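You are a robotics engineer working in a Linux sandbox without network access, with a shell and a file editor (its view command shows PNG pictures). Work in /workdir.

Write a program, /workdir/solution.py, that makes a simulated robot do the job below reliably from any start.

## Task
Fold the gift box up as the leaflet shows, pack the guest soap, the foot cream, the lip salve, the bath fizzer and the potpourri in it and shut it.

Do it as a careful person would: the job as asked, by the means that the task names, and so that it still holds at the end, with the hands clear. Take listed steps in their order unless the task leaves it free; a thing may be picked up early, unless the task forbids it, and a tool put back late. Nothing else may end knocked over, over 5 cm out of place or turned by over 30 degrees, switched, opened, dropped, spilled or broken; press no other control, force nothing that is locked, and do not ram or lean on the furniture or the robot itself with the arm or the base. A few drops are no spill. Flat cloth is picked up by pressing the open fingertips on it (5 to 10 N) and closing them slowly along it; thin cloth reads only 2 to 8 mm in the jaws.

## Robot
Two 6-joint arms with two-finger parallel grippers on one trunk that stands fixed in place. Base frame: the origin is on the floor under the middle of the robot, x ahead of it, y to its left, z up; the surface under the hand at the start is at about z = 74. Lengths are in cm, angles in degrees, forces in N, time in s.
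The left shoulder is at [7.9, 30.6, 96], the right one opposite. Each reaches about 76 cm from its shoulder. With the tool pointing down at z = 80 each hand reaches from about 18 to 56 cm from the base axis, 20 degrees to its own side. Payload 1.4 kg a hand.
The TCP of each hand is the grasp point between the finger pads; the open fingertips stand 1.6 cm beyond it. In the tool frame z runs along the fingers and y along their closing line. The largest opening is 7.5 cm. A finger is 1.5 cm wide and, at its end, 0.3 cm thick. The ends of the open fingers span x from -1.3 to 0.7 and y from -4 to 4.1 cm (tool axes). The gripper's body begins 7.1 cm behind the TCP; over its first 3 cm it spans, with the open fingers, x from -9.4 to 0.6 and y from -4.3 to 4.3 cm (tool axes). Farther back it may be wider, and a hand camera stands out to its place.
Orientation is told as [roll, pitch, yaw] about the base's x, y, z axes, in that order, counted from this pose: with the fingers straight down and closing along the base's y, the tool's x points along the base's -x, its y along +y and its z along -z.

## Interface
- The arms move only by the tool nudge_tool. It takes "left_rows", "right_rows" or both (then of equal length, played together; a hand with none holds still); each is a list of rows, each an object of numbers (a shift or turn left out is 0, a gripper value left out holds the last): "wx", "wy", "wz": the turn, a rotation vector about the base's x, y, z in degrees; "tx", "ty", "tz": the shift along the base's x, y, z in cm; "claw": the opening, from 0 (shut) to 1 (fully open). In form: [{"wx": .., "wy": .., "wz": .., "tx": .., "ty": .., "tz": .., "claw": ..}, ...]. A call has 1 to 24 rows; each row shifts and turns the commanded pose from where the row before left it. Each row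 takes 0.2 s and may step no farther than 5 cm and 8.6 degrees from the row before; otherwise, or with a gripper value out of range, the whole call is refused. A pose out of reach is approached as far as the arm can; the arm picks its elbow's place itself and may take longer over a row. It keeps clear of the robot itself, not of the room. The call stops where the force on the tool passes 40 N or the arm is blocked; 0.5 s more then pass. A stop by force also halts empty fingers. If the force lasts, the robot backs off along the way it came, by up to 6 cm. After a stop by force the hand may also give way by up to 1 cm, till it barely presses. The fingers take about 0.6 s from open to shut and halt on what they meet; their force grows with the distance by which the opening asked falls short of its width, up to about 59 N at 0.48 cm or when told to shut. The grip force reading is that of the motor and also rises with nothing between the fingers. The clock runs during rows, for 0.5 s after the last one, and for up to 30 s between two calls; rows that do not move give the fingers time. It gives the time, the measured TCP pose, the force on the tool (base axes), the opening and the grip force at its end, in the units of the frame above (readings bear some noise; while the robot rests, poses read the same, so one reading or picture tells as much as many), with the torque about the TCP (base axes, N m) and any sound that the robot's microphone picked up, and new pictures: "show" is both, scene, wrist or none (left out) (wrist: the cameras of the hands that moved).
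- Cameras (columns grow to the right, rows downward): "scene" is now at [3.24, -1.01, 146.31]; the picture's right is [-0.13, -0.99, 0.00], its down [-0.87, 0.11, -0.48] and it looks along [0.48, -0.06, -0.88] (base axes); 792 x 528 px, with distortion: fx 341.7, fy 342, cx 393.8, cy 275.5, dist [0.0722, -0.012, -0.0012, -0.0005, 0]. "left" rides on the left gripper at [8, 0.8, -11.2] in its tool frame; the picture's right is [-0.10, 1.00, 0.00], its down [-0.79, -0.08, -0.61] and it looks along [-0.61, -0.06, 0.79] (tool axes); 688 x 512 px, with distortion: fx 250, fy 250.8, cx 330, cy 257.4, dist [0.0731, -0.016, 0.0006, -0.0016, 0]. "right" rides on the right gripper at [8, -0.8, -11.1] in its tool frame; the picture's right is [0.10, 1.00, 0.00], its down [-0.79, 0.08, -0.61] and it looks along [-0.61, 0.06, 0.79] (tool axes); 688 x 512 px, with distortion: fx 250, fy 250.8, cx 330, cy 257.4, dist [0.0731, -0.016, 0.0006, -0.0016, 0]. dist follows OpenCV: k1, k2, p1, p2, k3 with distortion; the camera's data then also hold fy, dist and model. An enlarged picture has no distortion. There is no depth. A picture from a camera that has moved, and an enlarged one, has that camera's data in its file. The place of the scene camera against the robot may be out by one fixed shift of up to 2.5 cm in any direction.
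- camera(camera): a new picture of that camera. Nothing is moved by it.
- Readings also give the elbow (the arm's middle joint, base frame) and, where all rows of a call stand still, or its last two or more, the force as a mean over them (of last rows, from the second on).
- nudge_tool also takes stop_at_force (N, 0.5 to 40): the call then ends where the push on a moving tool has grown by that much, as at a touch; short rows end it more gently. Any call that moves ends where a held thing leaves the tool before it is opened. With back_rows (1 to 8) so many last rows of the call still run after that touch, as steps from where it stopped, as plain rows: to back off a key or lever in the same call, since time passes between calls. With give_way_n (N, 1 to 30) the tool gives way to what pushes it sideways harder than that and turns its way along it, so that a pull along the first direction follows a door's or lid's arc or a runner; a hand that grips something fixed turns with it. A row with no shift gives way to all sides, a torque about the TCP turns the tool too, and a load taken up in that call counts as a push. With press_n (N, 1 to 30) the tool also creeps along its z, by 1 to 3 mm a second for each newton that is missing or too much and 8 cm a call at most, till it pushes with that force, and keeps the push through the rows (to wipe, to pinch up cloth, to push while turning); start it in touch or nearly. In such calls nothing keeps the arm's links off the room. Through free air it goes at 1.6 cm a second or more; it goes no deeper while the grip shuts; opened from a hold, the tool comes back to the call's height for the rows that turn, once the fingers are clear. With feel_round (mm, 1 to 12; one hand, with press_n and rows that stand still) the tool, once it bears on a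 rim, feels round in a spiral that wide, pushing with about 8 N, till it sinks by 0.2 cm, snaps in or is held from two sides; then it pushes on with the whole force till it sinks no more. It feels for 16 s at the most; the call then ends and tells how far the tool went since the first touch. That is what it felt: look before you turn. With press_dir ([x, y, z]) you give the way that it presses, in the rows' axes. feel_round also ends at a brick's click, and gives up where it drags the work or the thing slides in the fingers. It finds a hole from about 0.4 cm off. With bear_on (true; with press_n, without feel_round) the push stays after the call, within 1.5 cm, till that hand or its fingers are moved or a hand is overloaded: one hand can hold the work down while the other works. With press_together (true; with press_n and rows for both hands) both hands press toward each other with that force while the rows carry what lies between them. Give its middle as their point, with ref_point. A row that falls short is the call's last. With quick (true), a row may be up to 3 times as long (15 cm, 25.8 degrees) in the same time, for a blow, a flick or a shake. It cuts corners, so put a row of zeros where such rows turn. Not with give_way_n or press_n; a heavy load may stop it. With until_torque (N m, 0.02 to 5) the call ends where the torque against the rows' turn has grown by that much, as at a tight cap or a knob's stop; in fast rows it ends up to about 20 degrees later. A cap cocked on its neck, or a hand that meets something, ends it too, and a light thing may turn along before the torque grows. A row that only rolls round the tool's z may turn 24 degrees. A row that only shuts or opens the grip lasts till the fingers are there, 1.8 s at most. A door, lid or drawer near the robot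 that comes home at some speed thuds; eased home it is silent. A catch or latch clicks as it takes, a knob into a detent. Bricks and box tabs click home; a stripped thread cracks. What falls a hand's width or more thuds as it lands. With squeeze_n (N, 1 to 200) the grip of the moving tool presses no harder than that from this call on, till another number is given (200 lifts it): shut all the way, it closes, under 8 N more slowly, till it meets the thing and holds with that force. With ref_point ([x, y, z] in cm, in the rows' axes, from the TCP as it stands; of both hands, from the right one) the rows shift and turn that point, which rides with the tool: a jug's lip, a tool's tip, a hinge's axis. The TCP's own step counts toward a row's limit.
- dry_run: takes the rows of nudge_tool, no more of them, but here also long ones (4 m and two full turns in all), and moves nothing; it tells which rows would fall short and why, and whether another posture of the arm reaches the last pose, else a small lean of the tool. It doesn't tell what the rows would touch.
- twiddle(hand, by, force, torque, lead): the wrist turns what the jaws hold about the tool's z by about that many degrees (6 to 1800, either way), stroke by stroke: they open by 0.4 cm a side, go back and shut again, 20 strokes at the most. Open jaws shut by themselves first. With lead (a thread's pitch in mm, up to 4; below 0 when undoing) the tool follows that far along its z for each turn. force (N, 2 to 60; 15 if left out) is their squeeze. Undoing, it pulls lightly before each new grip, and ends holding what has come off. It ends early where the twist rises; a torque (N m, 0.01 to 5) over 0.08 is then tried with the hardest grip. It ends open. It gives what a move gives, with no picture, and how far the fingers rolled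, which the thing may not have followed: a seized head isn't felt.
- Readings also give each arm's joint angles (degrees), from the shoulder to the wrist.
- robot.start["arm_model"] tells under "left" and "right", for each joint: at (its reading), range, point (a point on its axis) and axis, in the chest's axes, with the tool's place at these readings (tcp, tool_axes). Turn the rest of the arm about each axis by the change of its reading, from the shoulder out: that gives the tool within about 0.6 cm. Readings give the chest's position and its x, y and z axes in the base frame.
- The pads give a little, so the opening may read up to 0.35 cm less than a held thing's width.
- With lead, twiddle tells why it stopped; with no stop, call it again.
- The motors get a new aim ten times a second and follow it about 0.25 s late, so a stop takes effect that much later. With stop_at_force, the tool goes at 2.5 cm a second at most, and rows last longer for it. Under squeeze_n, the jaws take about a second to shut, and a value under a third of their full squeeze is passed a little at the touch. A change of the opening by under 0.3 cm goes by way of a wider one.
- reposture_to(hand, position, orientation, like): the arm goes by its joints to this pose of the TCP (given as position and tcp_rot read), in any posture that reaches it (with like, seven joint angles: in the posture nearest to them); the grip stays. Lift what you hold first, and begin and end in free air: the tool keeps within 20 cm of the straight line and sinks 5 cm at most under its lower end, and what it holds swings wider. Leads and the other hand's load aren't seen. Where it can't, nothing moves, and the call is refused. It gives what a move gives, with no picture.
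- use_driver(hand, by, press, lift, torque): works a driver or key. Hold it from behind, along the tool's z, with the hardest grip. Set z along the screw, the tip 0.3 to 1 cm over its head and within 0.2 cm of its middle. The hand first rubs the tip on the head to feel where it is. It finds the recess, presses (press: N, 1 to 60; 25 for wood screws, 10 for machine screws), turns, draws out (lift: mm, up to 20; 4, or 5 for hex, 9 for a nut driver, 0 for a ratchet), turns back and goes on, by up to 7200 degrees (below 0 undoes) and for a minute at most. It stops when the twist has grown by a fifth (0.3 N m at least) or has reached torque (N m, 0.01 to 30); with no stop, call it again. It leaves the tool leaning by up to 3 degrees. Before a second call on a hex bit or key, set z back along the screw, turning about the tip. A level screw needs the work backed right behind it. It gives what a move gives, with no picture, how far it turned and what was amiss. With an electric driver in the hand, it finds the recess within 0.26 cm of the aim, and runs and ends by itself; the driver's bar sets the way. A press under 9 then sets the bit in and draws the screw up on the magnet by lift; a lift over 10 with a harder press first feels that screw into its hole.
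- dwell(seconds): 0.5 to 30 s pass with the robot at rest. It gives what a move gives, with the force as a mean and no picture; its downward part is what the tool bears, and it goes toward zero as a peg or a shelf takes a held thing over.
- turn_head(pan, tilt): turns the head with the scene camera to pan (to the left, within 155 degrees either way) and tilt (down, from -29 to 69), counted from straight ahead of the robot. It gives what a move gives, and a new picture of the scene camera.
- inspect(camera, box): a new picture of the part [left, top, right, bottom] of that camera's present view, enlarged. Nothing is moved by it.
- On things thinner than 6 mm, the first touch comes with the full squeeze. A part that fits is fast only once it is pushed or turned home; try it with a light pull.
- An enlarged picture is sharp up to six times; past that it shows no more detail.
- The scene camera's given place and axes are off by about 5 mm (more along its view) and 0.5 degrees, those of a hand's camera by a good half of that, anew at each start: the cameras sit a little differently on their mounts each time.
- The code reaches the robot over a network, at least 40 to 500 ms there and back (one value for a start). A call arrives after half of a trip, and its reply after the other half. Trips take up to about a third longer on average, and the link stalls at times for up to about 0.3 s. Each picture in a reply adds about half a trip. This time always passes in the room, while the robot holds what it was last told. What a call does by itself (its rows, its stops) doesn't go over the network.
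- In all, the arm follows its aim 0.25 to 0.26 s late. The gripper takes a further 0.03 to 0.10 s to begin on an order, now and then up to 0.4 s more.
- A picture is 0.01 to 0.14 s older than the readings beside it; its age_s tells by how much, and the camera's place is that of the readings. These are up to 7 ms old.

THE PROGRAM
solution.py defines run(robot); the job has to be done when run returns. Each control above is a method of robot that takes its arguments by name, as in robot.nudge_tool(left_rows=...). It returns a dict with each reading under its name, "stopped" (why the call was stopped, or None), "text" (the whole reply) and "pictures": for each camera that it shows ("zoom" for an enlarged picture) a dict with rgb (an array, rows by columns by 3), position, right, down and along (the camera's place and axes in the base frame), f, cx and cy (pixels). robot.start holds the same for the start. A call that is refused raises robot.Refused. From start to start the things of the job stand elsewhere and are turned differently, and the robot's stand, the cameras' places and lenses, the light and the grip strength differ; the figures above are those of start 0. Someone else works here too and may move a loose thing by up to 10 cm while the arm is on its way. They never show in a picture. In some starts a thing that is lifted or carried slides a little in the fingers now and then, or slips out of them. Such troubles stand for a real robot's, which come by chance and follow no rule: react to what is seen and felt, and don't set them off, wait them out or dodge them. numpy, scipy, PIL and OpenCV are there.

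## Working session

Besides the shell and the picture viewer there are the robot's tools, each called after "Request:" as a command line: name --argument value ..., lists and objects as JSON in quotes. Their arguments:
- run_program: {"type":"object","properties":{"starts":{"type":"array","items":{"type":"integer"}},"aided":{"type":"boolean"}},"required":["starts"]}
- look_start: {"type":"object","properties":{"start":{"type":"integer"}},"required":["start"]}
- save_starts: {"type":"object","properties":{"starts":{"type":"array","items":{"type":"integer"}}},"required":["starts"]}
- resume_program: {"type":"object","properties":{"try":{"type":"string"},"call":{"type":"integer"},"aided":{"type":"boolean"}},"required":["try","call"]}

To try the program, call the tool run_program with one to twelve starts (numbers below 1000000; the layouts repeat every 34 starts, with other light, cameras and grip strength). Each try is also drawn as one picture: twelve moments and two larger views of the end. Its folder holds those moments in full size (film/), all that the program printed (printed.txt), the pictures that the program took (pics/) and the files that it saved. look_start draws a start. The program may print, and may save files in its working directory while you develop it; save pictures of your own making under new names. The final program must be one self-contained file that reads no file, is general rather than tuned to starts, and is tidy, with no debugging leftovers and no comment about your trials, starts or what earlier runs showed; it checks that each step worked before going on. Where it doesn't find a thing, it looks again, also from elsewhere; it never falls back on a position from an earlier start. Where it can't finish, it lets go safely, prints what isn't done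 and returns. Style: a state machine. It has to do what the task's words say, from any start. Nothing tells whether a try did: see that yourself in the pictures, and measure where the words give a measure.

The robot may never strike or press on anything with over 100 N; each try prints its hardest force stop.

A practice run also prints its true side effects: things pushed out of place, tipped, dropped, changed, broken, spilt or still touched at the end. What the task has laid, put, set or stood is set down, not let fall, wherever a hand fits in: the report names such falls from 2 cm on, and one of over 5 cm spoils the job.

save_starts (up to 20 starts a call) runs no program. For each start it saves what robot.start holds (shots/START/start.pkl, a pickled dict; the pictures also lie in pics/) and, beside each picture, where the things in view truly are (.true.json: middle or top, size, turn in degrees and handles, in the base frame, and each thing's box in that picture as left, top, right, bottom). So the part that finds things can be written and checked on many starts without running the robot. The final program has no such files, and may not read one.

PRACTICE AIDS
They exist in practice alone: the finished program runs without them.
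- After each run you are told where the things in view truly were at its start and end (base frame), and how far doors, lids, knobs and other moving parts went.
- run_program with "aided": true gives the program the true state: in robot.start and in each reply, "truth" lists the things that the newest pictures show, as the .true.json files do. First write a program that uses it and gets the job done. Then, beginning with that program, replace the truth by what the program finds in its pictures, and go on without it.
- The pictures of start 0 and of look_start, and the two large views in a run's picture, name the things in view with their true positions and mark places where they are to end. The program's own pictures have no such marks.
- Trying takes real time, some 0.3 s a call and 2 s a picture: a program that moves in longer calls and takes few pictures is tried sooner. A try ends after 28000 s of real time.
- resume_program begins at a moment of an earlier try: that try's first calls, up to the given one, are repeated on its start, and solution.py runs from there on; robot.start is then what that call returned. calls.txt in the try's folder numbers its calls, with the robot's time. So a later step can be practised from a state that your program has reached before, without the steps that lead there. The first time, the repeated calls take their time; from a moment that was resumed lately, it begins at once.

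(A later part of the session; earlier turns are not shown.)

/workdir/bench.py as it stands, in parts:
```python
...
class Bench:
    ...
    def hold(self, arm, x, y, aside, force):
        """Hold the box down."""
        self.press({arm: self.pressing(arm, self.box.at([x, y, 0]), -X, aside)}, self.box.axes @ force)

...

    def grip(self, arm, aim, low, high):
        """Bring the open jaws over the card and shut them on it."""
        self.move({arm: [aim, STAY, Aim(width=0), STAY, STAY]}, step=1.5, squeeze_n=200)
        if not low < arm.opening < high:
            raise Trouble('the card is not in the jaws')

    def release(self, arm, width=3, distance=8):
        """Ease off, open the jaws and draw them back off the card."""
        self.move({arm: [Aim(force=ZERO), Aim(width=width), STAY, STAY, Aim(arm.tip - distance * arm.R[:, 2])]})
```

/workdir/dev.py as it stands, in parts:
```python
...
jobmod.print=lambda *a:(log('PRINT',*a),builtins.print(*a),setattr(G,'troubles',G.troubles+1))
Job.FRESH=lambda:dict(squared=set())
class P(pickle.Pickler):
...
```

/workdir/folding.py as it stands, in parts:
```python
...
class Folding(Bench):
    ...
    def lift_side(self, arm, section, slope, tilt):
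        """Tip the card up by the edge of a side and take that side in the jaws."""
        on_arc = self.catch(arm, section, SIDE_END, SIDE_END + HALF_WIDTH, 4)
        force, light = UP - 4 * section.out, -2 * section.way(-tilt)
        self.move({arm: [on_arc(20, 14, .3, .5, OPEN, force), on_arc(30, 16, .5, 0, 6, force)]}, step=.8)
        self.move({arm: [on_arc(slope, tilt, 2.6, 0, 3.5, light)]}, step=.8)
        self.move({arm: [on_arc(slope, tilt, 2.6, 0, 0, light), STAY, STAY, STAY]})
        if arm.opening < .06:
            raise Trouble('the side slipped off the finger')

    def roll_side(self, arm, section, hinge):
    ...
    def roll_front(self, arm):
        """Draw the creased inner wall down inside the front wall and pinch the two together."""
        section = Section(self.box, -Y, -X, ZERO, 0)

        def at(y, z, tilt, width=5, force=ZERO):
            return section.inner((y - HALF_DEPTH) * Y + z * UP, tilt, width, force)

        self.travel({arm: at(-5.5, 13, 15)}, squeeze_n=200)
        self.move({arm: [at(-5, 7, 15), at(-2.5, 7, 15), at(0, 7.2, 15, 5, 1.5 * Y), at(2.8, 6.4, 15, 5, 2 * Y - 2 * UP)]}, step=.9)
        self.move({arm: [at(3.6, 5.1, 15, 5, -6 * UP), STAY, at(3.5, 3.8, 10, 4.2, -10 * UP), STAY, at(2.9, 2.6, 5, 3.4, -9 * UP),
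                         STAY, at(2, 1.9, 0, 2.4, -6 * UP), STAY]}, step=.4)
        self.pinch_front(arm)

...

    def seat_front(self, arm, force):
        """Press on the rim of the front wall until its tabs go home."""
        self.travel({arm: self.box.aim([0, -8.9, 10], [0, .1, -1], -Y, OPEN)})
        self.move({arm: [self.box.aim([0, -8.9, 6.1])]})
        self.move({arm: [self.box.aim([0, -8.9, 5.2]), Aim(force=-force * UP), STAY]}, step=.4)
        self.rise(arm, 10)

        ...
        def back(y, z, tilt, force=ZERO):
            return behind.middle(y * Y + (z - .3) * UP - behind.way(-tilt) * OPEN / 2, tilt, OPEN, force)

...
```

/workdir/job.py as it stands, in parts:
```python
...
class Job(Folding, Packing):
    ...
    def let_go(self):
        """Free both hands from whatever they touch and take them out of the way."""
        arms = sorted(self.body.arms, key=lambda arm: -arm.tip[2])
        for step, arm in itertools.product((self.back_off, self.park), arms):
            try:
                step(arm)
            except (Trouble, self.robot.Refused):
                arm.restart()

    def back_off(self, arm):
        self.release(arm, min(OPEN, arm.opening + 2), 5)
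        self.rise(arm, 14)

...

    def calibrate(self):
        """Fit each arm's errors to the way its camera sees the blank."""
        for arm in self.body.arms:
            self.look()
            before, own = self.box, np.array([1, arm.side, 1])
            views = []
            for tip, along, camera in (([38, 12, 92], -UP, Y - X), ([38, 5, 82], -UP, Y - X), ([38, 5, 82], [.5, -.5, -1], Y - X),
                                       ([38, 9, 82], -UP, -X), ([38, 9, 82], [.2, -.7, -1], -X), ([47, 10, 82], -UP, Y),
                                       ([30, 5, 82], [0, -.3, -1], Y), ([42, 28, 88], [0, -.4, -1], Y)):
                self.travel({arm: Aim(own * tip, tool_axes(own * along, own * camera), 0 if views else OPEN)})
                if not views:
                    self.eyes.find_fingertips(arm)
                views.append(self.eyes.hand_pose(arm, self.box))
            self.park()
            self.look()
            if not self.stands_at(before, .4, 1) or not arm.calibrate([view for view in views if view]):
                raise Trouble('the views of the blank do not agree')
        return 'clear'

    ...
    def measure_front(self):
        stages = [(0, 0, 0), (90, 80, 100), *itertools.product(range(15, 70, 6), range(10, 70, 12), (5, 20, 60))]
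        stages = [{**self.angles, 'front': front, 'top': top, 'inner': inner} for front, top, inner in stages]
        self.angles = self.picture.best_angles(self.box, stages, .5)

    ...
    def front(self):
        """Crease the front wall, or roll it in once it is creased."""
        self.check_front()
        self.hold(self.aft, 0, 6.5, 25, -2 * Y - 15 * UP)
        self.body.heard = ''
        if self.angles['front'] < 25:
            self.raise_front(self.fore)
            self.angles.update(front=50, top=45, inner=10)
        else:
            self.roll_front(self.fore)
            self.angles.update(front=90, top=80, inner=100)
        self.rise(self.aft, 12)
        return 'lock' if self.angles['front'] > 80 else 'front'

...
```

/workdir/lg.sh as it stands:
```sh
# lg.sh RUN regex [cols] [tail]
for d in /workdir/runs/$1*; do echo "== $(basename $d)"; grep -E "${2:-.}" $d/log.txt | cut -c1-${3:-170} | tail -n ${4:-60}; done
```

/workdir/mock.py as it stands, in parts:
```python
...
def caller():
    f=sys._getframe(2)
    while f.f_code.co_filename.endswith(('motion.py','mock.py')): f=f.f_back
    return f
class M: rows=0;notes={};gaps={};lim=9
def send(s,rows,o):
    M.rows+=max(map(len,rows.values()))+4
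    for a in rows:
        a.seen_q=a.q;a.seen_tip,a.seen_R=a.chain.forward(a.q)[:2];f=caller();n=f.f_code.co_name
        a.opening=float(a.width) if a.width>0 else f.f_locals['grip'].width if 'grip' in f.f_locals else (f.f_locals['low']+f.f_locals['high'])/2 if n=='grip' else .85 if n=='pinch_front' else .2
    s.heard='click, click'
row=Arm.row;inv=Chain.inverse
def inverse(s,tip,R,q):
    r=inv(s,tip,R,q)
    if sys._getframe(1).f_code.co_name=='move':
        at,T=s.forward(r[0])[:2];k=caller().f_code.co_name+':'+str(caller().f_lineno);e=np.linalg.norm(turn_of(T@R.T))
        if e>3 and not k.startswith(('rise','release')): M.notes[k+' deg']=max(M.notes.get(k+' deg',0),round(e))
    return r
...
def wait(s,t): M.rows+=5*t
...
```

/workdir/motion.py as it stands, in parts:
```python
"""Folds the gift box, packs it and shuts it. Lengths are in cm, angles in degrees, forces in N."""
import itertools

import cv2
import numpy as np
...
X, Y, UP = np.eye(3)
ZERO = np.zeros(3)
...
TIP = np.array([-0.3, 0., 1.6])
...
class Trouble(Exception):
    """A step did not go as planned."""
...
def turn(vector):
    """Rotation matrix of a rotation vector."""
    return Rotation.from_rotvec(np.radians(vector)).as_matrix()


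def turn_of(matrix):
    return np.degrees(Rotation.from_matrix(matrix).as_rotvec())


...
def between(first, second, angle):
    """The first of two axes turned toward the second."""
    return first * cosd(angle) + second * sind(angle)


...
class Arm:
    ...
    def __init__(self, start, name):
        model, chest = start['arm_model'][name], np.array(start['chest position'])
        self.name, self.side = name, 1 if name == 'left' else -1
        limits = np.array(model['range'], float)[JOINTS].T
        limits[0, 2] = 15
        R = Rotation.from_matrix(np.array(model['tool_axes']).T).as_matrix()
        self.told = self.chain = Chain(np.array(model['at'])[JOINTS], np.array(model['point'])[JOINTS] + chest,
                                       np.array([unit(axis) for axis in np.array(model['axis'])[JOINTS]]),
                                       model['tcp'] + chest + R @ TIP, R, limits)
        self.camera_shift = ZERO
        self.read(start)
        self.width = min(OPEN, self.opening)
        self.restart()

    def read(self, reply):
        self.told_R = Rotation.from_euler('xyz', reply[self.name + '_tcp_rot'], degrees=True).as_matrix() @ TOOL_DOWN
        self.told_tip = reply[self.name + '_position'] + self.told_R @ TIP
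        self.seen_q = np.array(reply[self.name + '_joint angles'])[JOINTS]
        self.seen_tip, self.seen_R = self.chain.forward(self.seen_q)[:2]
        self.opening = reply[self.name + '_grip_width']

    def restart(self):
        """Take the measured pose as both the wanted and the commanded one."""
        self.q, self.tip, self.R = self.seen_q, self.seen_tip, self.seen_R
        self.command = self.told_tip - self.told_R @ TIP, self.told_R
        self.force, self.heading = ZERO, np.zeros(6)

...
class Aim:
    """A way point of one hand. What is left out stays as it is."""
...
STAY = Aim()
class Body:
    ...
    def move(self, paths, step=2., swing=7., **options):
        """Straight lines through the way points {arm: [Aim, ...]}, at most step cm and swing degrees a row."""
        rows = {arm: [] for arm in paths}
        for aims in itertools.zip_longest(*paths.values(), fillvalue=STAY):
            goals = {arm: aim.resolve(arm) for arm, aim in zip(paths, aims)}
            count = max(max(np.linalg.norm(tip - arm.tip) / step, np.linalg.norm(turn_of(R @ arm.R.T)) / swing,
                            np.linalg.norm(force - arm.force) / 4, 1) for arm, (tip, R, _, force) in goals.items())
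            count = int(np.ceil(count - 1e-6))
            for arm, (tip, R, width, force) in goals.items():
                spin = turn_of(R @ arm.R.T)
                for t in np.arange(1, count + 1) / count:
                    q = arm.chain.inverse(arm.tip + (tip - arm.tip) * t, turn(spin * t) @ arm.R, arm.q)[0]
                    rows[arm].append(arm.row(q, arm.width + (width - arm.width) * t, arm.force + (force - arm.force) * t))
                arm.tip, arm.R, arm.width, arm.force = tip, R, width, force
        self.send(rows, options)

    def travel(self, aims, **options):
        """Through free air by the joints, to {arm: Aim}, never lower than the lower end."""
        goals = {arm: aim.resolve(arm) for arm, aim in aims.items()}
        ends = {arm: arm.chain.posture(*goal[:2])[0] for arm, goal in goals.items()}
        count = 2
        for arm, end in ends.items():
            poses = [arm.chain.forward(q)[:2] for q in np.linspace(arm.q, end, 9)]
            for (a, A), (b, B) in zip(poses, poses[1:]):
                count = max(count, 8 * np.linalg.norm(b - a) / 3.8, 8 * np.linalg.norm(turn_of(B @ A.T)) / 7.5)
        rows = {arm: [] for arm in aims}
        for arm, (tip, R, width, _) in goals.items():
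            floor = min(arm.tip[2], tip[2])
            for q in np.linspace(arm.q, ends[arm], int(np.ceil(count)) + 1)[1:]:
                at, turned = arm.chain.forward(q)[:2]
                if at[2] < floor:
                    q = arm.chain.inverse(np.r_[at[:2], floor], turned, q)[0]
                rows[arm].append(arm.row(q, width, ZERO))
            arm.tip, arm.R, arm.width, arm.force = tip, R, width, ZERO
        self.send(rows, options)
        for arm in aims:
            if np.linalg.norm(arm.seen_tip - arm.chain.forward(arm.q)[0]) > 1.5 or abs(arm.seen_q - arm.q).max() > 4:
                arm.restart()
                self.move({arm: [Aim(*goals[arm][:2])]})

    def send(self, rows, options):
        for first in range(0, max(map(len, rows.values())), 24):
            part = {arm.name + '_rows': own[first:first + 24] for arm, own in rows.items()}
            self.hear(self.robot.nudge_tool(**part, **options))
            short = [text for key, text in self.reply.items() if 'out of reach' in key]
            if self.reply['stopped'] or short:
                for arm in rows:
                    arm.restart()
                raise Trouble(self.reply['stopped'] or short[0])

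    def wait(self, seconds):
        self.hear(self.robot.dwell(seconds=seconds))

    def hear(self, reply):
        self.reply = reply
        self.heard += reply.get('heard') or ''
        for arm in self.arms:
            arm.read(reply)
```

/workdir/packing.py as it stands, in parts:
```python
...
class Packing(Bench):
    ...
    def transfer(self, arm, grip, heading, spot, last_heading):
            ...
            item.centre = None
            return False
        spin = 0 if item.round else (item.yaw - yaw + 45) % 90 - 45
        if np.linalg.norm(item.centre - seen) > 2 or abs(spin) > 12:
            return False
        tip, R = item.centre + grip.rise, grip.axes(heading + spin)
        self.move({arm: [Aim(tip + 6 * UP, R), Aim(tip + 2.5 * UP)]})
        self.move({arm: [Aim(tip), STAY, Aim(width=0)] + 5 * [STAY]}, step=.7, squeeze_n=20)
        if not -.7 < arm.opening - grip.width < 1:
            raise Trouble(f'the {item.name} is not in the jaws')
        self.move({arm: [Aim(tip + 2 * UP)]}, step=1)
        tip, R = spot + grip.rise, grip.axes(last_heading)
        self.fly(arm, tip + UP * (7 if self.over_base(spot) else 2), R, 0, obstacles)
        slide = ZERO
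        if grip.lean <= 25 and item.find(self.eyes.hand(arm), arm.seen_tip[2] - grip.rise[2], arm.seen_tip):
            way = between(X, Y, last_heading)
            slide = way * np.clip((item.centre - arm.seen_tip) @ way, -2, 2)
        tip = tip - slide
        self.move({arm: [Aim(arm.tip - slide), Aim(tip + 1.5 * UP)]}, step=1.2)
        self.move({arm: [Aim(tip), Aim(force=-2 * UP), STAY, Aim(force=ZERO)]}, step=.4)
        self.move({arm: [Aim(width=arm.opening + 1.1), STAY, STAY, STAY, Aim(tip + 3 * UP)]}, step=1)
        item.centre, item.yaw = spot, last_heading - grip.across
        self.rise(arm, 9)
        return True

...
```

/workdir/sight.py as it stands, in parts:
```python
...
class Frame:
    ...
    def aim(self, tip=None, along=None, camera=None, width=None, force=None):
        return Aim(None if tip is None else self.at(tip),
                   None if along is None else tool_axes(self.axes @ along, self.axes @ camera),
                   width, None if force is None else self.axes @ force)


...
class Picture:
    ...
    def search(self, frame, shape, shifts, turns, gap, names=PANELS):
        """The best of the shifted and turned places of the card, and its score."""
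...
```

```bash
cd /workdir && grep -A9 "\[318\]" runs/056_start4/log.txt | cut -c1-220; grep -A6 "\[117\]" runs/054_start6/log.txt | cut -c1-120;  grep -A7 "\[224\]" runs/054_start4/log.txt | cut -c1-120; sed -n '/=== front/,/\[291\]/p' runs/056_start2/log.txt | cut -c1-150 | head -14; sh lg.sh 05[56] 'catch:(45|54) .\[-?[01]\.[0-9]? -1' 120
```

```text
[318] roll_front:154 r[-0.7 -8.3 0.7] e[-0.7 0.1 -1.2] F[0 1 0] w2.42 box[37.5 1.5 0.] Ns=91 fw=88 in=96 !!['stopped in row 16 (right hand): the held thing left the tool; the commanded pose is now the measured one', 'the
PRINT front: stopped in row 16 (right hand): the held thing left the tool; the commanded pose is now the measured one
[320] release:113 r[-0.4 -8.9 5.8] e[0.2 -0.6 0.2] F[-4 -3 0] w4.67 box[37.8 0.9 0.]t8 Ns=88 Ffe=87 fw=66 top=14 in=79 bw=8
[322] rise:56 r[-0.2 -8.3 13.5] e[0.3 0. -0.5] F[-1 1 -5] w4.65 box[37.9 0.7 1.]t33 Ffe=84 fw=33 top=18 bw=30
[324] release:113 l[1.4 6.9 7.8] e[1.7 -2. 3.2] r[-7 -2 0] F[0 -2 -3] w2.00 box[37.7 1. 1.]t25 Fs=86 Fbe=77 fw=41 top=20 bw=15
[328] park:59 r[22.2 -45.1 25.2] e[0.2 -0.1 0.2] F[5 -4 3] w4.65 box[27.5 -40.7 -45.]t37 fw=32 top=16
[329] park:59 l[24.6 43. 28.8] e[2.6 -2. 3.8] r[-3 -8 -1] F[2 0 -1] w2.00 box[27.4 -40.7 -45.]t37
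=== front call 330 t 628
PRINT front: the box is not to be seen
[334] release:113 l[-14.7 44.2 30.5] e[-0.3 0.3 0.5] r[6 -6 0] MISS[-44 -5 91 86 90 0] F[2 1 0] w4.00
[117] catch:43 r[-11.3 -4.8 7.] e[0.3 -0.2 0.5] F[1 0 -1] w7.44 GAP0.0 !!['row 17 (row 17: the arm would meet the other 
PRINT near_side: row 17 (row 17: the arm would meet the other arm; short by 0.6 cm and 1.0 degrees)
[119] release:115 r[-11.2 -4.8 7.] e[0.6 -0.4 -5.] F[-1 -2 1] w7.44 GAP0.0 !!['row 5 (row 5: the arm would meet the othe
[121] release:115 l[10.3 7.5 5.] e[-0.1 -0.1 -0.2] F[0 -1 0] w2.00
=== near_side call 126 t 190
[127] LOOK [43.1 -0.3 2.2] err [-0.3 -0.6 0.2] share 0.90
[131] catch:43 r[-10.8 -4.6 6.7] e[0.8 -0. 0.2] F[-1 -2 2] w7.44 GAP0.0 !!['row 17 (row 17: the arm would meet the other
[224] turn_ear:121 l[-5.8 7.2 3.] e[1.5 1. 0.1] r[0 -2 11] F[-6 4 2] w0.21 GAP0.0 box[37.3 2.8 -4.] Ns=88 Nbe=138 !!['st
PRINT ears: stopped in row 22 (right hand): the force on the tool passed its limit at 40 N (the readings are from after 
[226] release:115 l[-5.8 7. 8.] e[0.2 -0.1 -0.] F[1 1 -2] w2.20 GAP2.5 box[37.1 2.6 -4.] Ns=80 Nbe=73
[228] rise:60 l[-5.8 7. 13.9] e[0.2 -0.1 -0.1] F[0 -1 -1] w2.20 GAP2.0
[230] release:115 r[3.3 -1.7 9.5] e[5.5 5.7 4.8] r[12 -12 3] F[5 4 -5] w2.00 GAP3.0
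[232] rise:60 r[2. -4.1 12.] e[4.2 3.3 -2.] r[6 -7 1] F[4 2 -13] w2.00 GAP0.5 !!['row 4 (row 4: the arm would meet the o
=== ears call 236 t 437
[238] LOOK [36.7 2. -2.8] err [-0.4 -0.6 1.2] share 0.72
=== front call 271 t 511
[273] LOOK [35.2 1.1 1.8] err [0.1 0.6 -0.2] share 0.93
MEAS fw:0/0? top:0/1 in:0/0
[275] press:72 l[-0.1 6.3 1.4] e[-0.1 -0.2 0.2] F[2 2 2] w0.00 box[35.5 0.4 1.] Fs=92
[276] press:73 l[-0.2 5.7 1.2] e[-0.2 -0.8 1.] F[-3 2 24] w0.00 Fbe=92
[277] catch:43 r[-0.6 -17.3 6.6] e[0.1 0.3 0.1] F[-1 0 2] w7.47
[279] catch:44 r[-0.6 -17.3 1.6] e[0. 0.3 0.1] F[-1 -1 2] w7.47
[281] catch:45 r[-0.7 -15.8 0.7] e[-0. -0.4 0.4] F[-3 -8 5] w7.50
[283] catch:54 r[-0.3 -14.4 2.9] e[-0.4 -0.3 -0.2] F[-1 -6 -4] w7.50 box[35.7 1.5 -1.] Fbe=104 fw=5 top=7 in=6
[285] raise_front:130 r[0.9 -11.5 8.6] e[0.8 1.9 0.8] r[4 -2 1] F[-2 -2 -3] w4.00 box[36.1 2.7 -2.] Fbe=108 fw=0 top=-0 in=-0
[287] raise_front:131 r[0.5 -5.7 10.4] e[0.5 1.8 0.6] r[4 -1 1] F[-3 -3 -1] w3.01
[289] raise_front:139 r[0.3 -2.9 8.5] e[0.3 2.5 0.] r[5 -1 0] F[-5 -3 -1] w4.00
[291] raise_front:140 r[-0.2 -3.4 3.6] e[-0.2 -0. -1.7] F[3 2 1] w4.00
=== front call 297 t 560
== 055_start0
[260] catch:45 r[-0.8 -15.6 0.7] e[-0.1 -0.2 0.4] F[-4 -8 3] w7.51 box[36.2 2.4 -1.]
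[262] catch:54 r[-0.4 -14.9 2.9] e[-0.4 -1. -0.2] F[-4 -8 -2] w7.51 box[36.1 2.6 -2.]t1 top=10 in=9
[286] catch:45 r[-0.8 -15.5 0.7] e[-0.2 -0.1 0.4] F[0 -6 3] w7.51
[288] catch:54 r[0.8 -12.6 3.9] e[0.7 1.2 0.8] r[3 -1 0] F[-3 -4 -2] w7.48 box[36.5 2.6 -3.]t1 Fbe=83 fw=2 top=44 in=12
== 055_start4
[261] catch:45 r[-0.6 -15.8 0.8] e[0. -0.4 0.5] F[-2 -7 5] w7.50
[263] catch:54 r[0. -15.4 2.8] e[-0. -1.3 -0.3] r[-3 0 -1] F[-4 -9 -2] w7.50 fw=4 top=7 in=6
== 055_start6
== 055_start7
[257] catch:45 l[-0.8 -15.8 0.7] e[-0.2 -0.5 0.4] F[-3 -9 3] w7.50
[259] catch:54 l[-0.3 -14. 3.2] e[-0.3 0.2 0.1] F[0 -5 -3] w7.50 box[36.4 -3. 1.] Fbe=94 fw=6 top=7 in=7
[283] catch:45 l[-0.8 -15.8 0.6] e[-0.2 -0.4 0.3] F[-4 -9 2] w7.50
[285] catch:54 l[0.6 -14.5 3.6] e[0.6 -0.3 0.5] F[2 -4 -1] w7.50 fw=20 top=5 in=4
== 056_start1
[265] catch:45 r[-0.4 -15.8 0.8] e[0.2 -0.4 0.5] F[-2 -7 5] w7.50 box[35.9 0.9 1.]
[267] catch:54 r[0.1 -15.2 2.8] e[0. -1.1 -0.3] F[0 -9 -4] w7.50 box[35.9 1.1 0.] fw=2 top=9 in=8
== 056_start2
[281] catch:45 r[-0.7 -15.8 0.7] e[-0. -0.4 0.4] F[-3 -8 5] w7.50
[283] catch:54 r[-0.3 -14.4 2.9] e[-0.4 -0.3 -0.2] F[-1 -6 -4] w7.50 box[35.7 1.5 -1.] Fbe=104 fw=5 top=7 in=6
[307] catch:45 r[-0.6 -15.8 0.7] e[0.1 -0.4 0.4] F[-3 -8 3] w7.50 box[36.6 2.6 -3.]
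[309] catch:54 r[0.2 -15.4 3.] e[0.1 -1.3 -0.1] r[-3 0 0] F[-4 -8 -1] w7.50 fw=6 top=6 in=6
== 056_start4
[267] catch:45 r[-0.7 -15.8 0.8] e[-0.1 -0.4 0.5] F[-5 -9 5] w7.50
[269] catch:54 r[0. -15.5 2.6] e[-0.1 -1.4 -0.5] r[-3 0 -1] F[-1 -8 -3] w7.50 fw=4 top=5 in=5
== 056_start7
[261] catch:45 l[-0.7 -15.9 0.7] e[-0.1 -0.5 0.4] F[-4 -9 5] w7.50
[263] catch:54 l[-0. -15.5 2.7] e[-0.1 -1.3 -0.4] r[3 0 1] F[-2 -8 -1] w7.50 fw=5 top=7 in=6
```

```bash
cd /workdir && python3 - <<'E'
s=open('motion.py').read()
s=s.replace("import itertools\n","import itertools\nimport re\n")
s=s.replace('''        self.camera_shift = ZERO
''','''        self.camera_shift, self.holds = ZERO, False
''')
old=s[s.index("    def restart(self):"):s.index("    def calibrate(self")]
s=s.replace(old,'''    def halt(self):
        """Take the measured pose as the commanded one, as the robot does at a stop."""
        self.command = self.told_tip - self.told_R @ TIP, self.told_R

    def restart(self):
        """Take the measured pose as the wanted one too."""
        self.halt()
        self.q, self.tip, self.R = self.seen_q, self.seen_tip, self.seen_R
        self.force, self.heading = ZERO, np.zeros(6)

''')
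s=s.replace('''        rows = {arm: [] for arm in paths}
        for aims''','''        plan = {arm: [] for arm in paths}
        for aims''')
s=s.replace('''                spin = turn_of(R @ arm.R.T)
                for t in np.arange(1, count + 1) / count:
                    q = arm.chain.inverse(arm.tip + (tip - arm.tip) * t, turn(spin * t) @ arm.R, arm.q)[0]
                    rows[arm].append(arm.row(q, arm.width + (width - arm.width) * t, arm.force + (force - arm.force) * t))
                arm.tip, arm.R, arm.width, arm.force = tip, R, width, force
        self.send(rows, options)''','''                spin, q = turn_of(R @ arm.R.T), plan[arm][-1][0] if plan[arm] else arm.q
                for t in np.arange(1, count + 1) / count:
                    q = arm.chain.inverse(arm.tip + (tip - arm.tip) * t, turn(spin * t) @ arm.R, q)[0]
                    plan[arm].append((q, arm.width + (width - arm.width) * t, arm.force + (force - arm.force) * t))
                arm.tip, arm.R, arm.width, arm.force = tip, R, width, force
        self.send(plan, options)''')
s=s.replace("        rows = {arm: [] for arm in aims}","        plan = {arm: [] for arm in aims}").replace("rows[arm].append(arm.row(q, width, ZERO))","plan[arm].append((q, width, ZERO))").replace("self.send(rows, options)","self.send(plan, options)")
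old=s[s.index("    def send(self"):s.index("    def wait(self")]
s=s.replace(old,'''    def send(self, plan, options):
        """Play {arm: [(joint angles, width, force), ...]}. Card that slides off a finger which only pushes it is no reason to stop."""
        while any(plan.values()):
            rows = {arm.name + '_rows': [arm.row(*step) for step in steps[:24]] for arm, steps in plan.items()}
            self.hear(self.robot.nudge_tool(**rows, **options))
            stop, done = self.reply['stopped'], 24
            if stop:
                for arm in self.arms:
                    arm.halt()
            if stop and 'left the tool' in stop and not any(arm.holds and arm.name + ' hand' in stop for arm in self.arms):
                count, done = max(map(len, plan.values())), int(re.search(r'\\d+|$', stop)[0] or 24)
                plan = {arm: plan.get(arm, count * [(arm.q, arm.width, arm.force)]) for arm in self.arms}
                plan = {arm: steps + steps[-1:] for arm, steps in plan.items()}
            elif stop or any('out of reach' in key for key in self.reply):
                for arm in plan:
                    arm.restart()
                raise Trouble(stop or 'an arm falls short')
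            plan = {arm: steps[done:] for arm, steps in plan.items()}

''')
open('motion.py','w').write(s)

s=open('bench.py').read()
old=s[s.index("    def grip(self"):]
s=s.replace(old,'''    def grip(self, arm, aim, low, high):
        """Bring the open jaws over the card and shut them on it."""
        self.move({arm: [aim, STAY, Aim(width=0), STAY, STAY]}, step=1.5, squeeze_n=200)
        self.check_grip(arm, low, high)

    def check_grip(self, arm, low, high, name='card'):
        if arm.opening >= high:
            self.wait(1)
        arm.holds = low < arm.opening < high
        if not arm.holds:
            raise Trouble(f'the {name} is not in the jaws')

    def release(self, arm, width=3, distance=8):
        """Ease off, open the jaws and draw them back."""
        arm.holds = False
        self.move({arm: [Aim(force=ZERO), Aim(width=width), STAY, STAY, Aim(arm.tip - distance * arm.R[:, 2])]})
''')
open('bench.py','w').write(s)

s=open('folding.py').read()
s=s.replace("""        if arm.opening < .06:
            raise Trouble('the side slipped off the finger')
""","""        self.check_grip(arm, .06, 2.5)
""")
old=s[s.index("        self.travel({arm: at(-5.5, 13, 15)}"):s.index("    def seat_front")]
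s=s.replace(old,'''        self.travel({arm: at(-5.5, 13, 38)}, squeeze_n=200)
        self.move({arm: [at(-5, 7, 38), at(0, 7.2, 38, 5, 1.5 * Y), at(2.8, 6.6, 38, 4.6, 2 * Y - 2 * UP)]}, step=.9)
        self.move({arm: [at(3.6, 5.3, 25, 4.4, -6 * UP), STAY, at(3.5, 3.8, 10, 4, -10 * UP), STAY, at(2.9, 2.8, 5, 3.4, -9 * UP),
                         STAY, at(2, 2.2, 0, 2.4, -6 * UP), STAY]}, step=.4, swing=3)
        self.pinch_front(arm)

    def pinch_front(self, arm):
        """Pinch the two layers of the front wall, then hold them lightly and stroke them down, so that the tabs drop in."""
        def at(tilt, width=None, force=None):
            return self.box.aim([0, -8.85, 2], between(-UP, Y, tilt), -X, width, force)

        self.move({arm: [at(0, 0, -3 * UP), STAY, STAY, STAY]}, step=.4, squeeze_n=200)
        self.check_grip(arm, .6, 1.3, 'inner wall')
        arm.holds = False
        for tilt in (0, 5, -5):
            if self.body.heard.count('click') < 2:
                self.move({arm: [at(tilt, force=-8 * UP), STAY, STAY, Aim(force=ZERO), STAY]}, swing=2, squeeze_n=14)
        self.release(arm, 4, 10)

''')
open('folding.py','w').write(s)

s=open('packing.py').read()
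s=s.replace("""        if not -.7 < arm.opening - grip.width < 1:
            raise Trouble(f'the {item.name} is not in the jaws')
""","""        self.check_grip(arm, grip.width - .7, grip.width + 1, item.name)
""")
s=s.replace("""        self.move({arm: [Aim(width=arm.opening + 1.1)""","""        arm.holds = False
        self.move({arm: [Aim(width=arm.opening + 1.1)""")
open('packing.py','w').write(s)

s=open('job.py').read()
s=s.replace("self.hold(self.aft, 0, 6.5, 25, -2 * Y - 15 * UP)","self.hold(self.aft, -1.5, 4, 30, -2 * Y - 15 * UP)")
s=s.replace("""        stages = [(0, 0, 0), (90, 80, 100), *itertools.product(range(15, 70, 6), range(10, 70, 12), (5, 20, 60))]
""","""        stages = [(90, 80, 100)] + [(front, min(bend, 55), max(bend - 55, 0)) for front in range(0, 70, 6) for bend in range(0, 130, 9)]
""")
s=s.replace("""    def back_off(self, arm):
""","""    def back_off(self, arm):
        self.move({each: 3 * [STAY] for each in self.body.arms})
""")
s=s.replace("arms = sorted(self.body.arms, key=lambda arm: -arm.tip[2])","arms = sorted(self.body.arms, key=lambda arm: -arm.force[2])")
open('job.py','w').write(s)

s=open('mock.py').read()
s=s.replace("""    M.rows+=max(map(len,rows.values()))+4
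""","""    M.rows+=max(map(len,rows.values()))+4
    for steps in zip(*rows.values()):
        for a,st in zip(rows,steps): a.row(*st)
""")
open('mock.py','w').write(s)
E
python3 mock.py q 1 | cut -c1-700; ls runs/056_start1/*front0*; sh mk.sh "resume=('056','front0'),limit=700,margin=True,troubles=3"
```

```text
1 done t=615 {'turn_wing:226 deg': 18, 'turn_wing:228 deg': 9, 'turn_wing:230 deg': 4, 'leave_lid:278 deg': 11, 'grip:107 deg': 11, 'turn_flap:244 deg': 4, 'release:120 TRUNK': (18, 25)}
  gaps near_s.catchr:54=5.8body-cam far_si.catchl:54=5.7fore-j5 far_si.parkr:59=7.6body-body square.push_overr:101=5.4body-body square.risel:56=6.3cam-body square.parkl:59=7.7body-body square.push_overl:104=4.6body-body square.riser:56=4.3body-body ears.turn_earl:120=7.3cam-body ears.turn_earr:120=7.2cam-body front.raise_frontr:139=5.6body-body lid.raise_lidl:206=4.4cam-fore flap.turn_flapl:244=3.4j5-j5 shut.shut_lidl:269=8.5body-body
runs/056_start1/state_255_front0.pkl
```

```bash
cd /workdir && sed -i 's/^Job.FRESH=/Arm.holds=False\nJob.FRESH=/' dev.py
```

```text
(no output)
```

Request:
resume_program --try "056_start1" --call 255 --aided true

```text
start 1: the program ran to its end; ended at 950 s after 179 calls; force stops 0; side effects: none; picture: runs/057_start1/film.png
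truly, at the start (base frame, cm): gift box middle [37.3, 1.4, 74.1], turned 5.0 degrees; guest soap middle [28.0, -28.6, 75.0], turned 35.0 degrees; gift box inside top [37.3, 1.6, 74.3], turned 5.0 degrees; foot cream middle [46.4, -26.6, 75.0], turned -51.0 degrees; lip salve middle [44.1, -41.9, 74.8], turned 8.0 degrees; bath fizzer middle [41.1, 45.9, 75.0], turned -169.0 degrees; potpourri middle [58.6, 37.3, 75.0], turned 101.0 degrees; gift box lid flap middle [34.3, 35.0, 74.1], turned to 0.0 degrees (shut 90.0, open 0.0); gift box lid middle [35.3, 24.3, 74.1], turned to 0.0 degrees (shut 90.0, open 0.0); gift box right lid wing middle [45.4, 25.5, 74.1], turned to 0.0 degrees (shut 90.0, open 0.0); gift box left lid wing middle [25.1, 23.7, 74.1], turned to 0.0 degrees (shut 90.0, open 0.0); gift box inner wall middle [38.8, -15.9, 74.1], turned to 0.0 degrees (shut 90.0, open 0.0); gift box back wall middle [36.2, 13.1, 74.1], turned to -0.0 degrees (shut 90.0, open 0.0); gift box left front ear middle [27.1, -11.2, 74.1], turned to -0.0 degrees (shut 90.0, open 0.0); gift box wall top middle [38.5, -13.1, 74.1], turned to -0.0 degrees (shut 90.0, open 0.0); gift box right back ear middle [47.4, 14.1, 74.1], turned to 0.0 degrees (shut 90.0, open 0.0)
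truly, at the end (base frame, cm): gift box middle [36.5, 0.5, 74.1], turned 0.0 degrees; guest soap middle [29.2, -36.5, 75.0], turned -17.0 degrees; gift box inside top [36.5, 0.7, 74.3], turned 0.0 degrees; foot cream middle [46.0, -46.5, 75.0], turned -16.0 degrees; lip salve middle [41.4, -49.0, 74.8], turned -7.0 degrees; bath fizzer middle [40.4, -11.7, 75.0], turned 89.0 degrees; potpourri middle [32.1, -14.3, 75.0], turned 14.0 degrees; gift box lid flap middle [36.7, 31.8, 83.7], turned to -1.3 degrees (shut 90.0, open 0.0); gift box left lid wing middle [26.4, 22.7, 78.8], turned to 0.9 degrees (shut 90.0, open 0.0); gift box lid middle [36.6, 22.4, 78.6], turned to 25.6 degrees (shut 90.0, open 0.0); gift box right lid wing middle [45.1, 21.7, 80.5], turned to 80.7 degrees (shut 90.0, open 0.0); gift box left back ear middle [30.7, 9.4, 76.8], turned to 88.0 degrees (shut 90.0, open 0.0); leaflet middle [58.1, -26.9, 87.3], turned -42.0 degrees; gift box back wall middle [36.6, 12.2, 74.3], turned to 3.1 degrees (shut 90.0, open 0.0); gift box left front ear middle [30.7, -8.3, 76.8], turned to 89.6 degrees (shut 90.0, open 0.0)
truly, parts that move: gift box lid flap turns from 90 (shut) to 0 (open) degrees: 0 at the start, -11.8 to 4.6 on the way, -1.3 at the end; gift box lid turns from 90 (shut) to 0 (open) degrees: 0 at the start, -4.2 to 95.7 on the way, 25.6 at the end; gift box right lid wing turns from 90 (shut) to 0 (open) degrees: 0 at the start, 0 to 135.8 on the way, 80.7 at the end; gift box left lid wing turns from 90 (shut) to 0 (open) degrees: 0 at the start, 0 to 1.4 on the way, 0.9 at the end; gift box inner wall turns from 90 (shut) to 0 (open) degrees: 0 at the start, 0 to 107.1 on the way, 97.6 at the end; gift box back wall turns from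 90 (shut) to 0 (open) degrees: -0 at the start, -2.7 to 7.8 on the way, 3.1 at the end; gift box left front ear turns from 90 (shut) to 0 (open) degrees: -0 at the start, -28.8 to 151.4 on the way, 89.6 at the end; gift box wall top turns from 90 (shut) to 0 (open) degrees: -0 at the start, -0 to 96.9 on the way, 81.5 at the end
wings: an arm falls short
wings: an arm falls short
wings: an arm falls short
```

```bash
cd /workdir && ls && wc -l *.py
```

```text
__pycache__
bench.py
cl.sh
dev.py
dm.py
folding.py
job.py
kin.py
last.sh
lg.sh
lid.sh
mk.sh
mock.py
mont.py
motion.py
old
packing.py
pics
runs
shots
sight.py
solution.py
start0
t.py
tm.py
tp.py
vis.py
  120 bench.py
  122 dev.py
   14 dm.py
  274 folding.py
  338 job.py
    5 kin.py
   74 mock.py
   14 mont.py
  281 motion.py
  167 packing.py
  334 sight.py
    3 solution.py
   12 t.py
   24 tm.py
   10 tp.py
   12 vis.py
 1804 total
```

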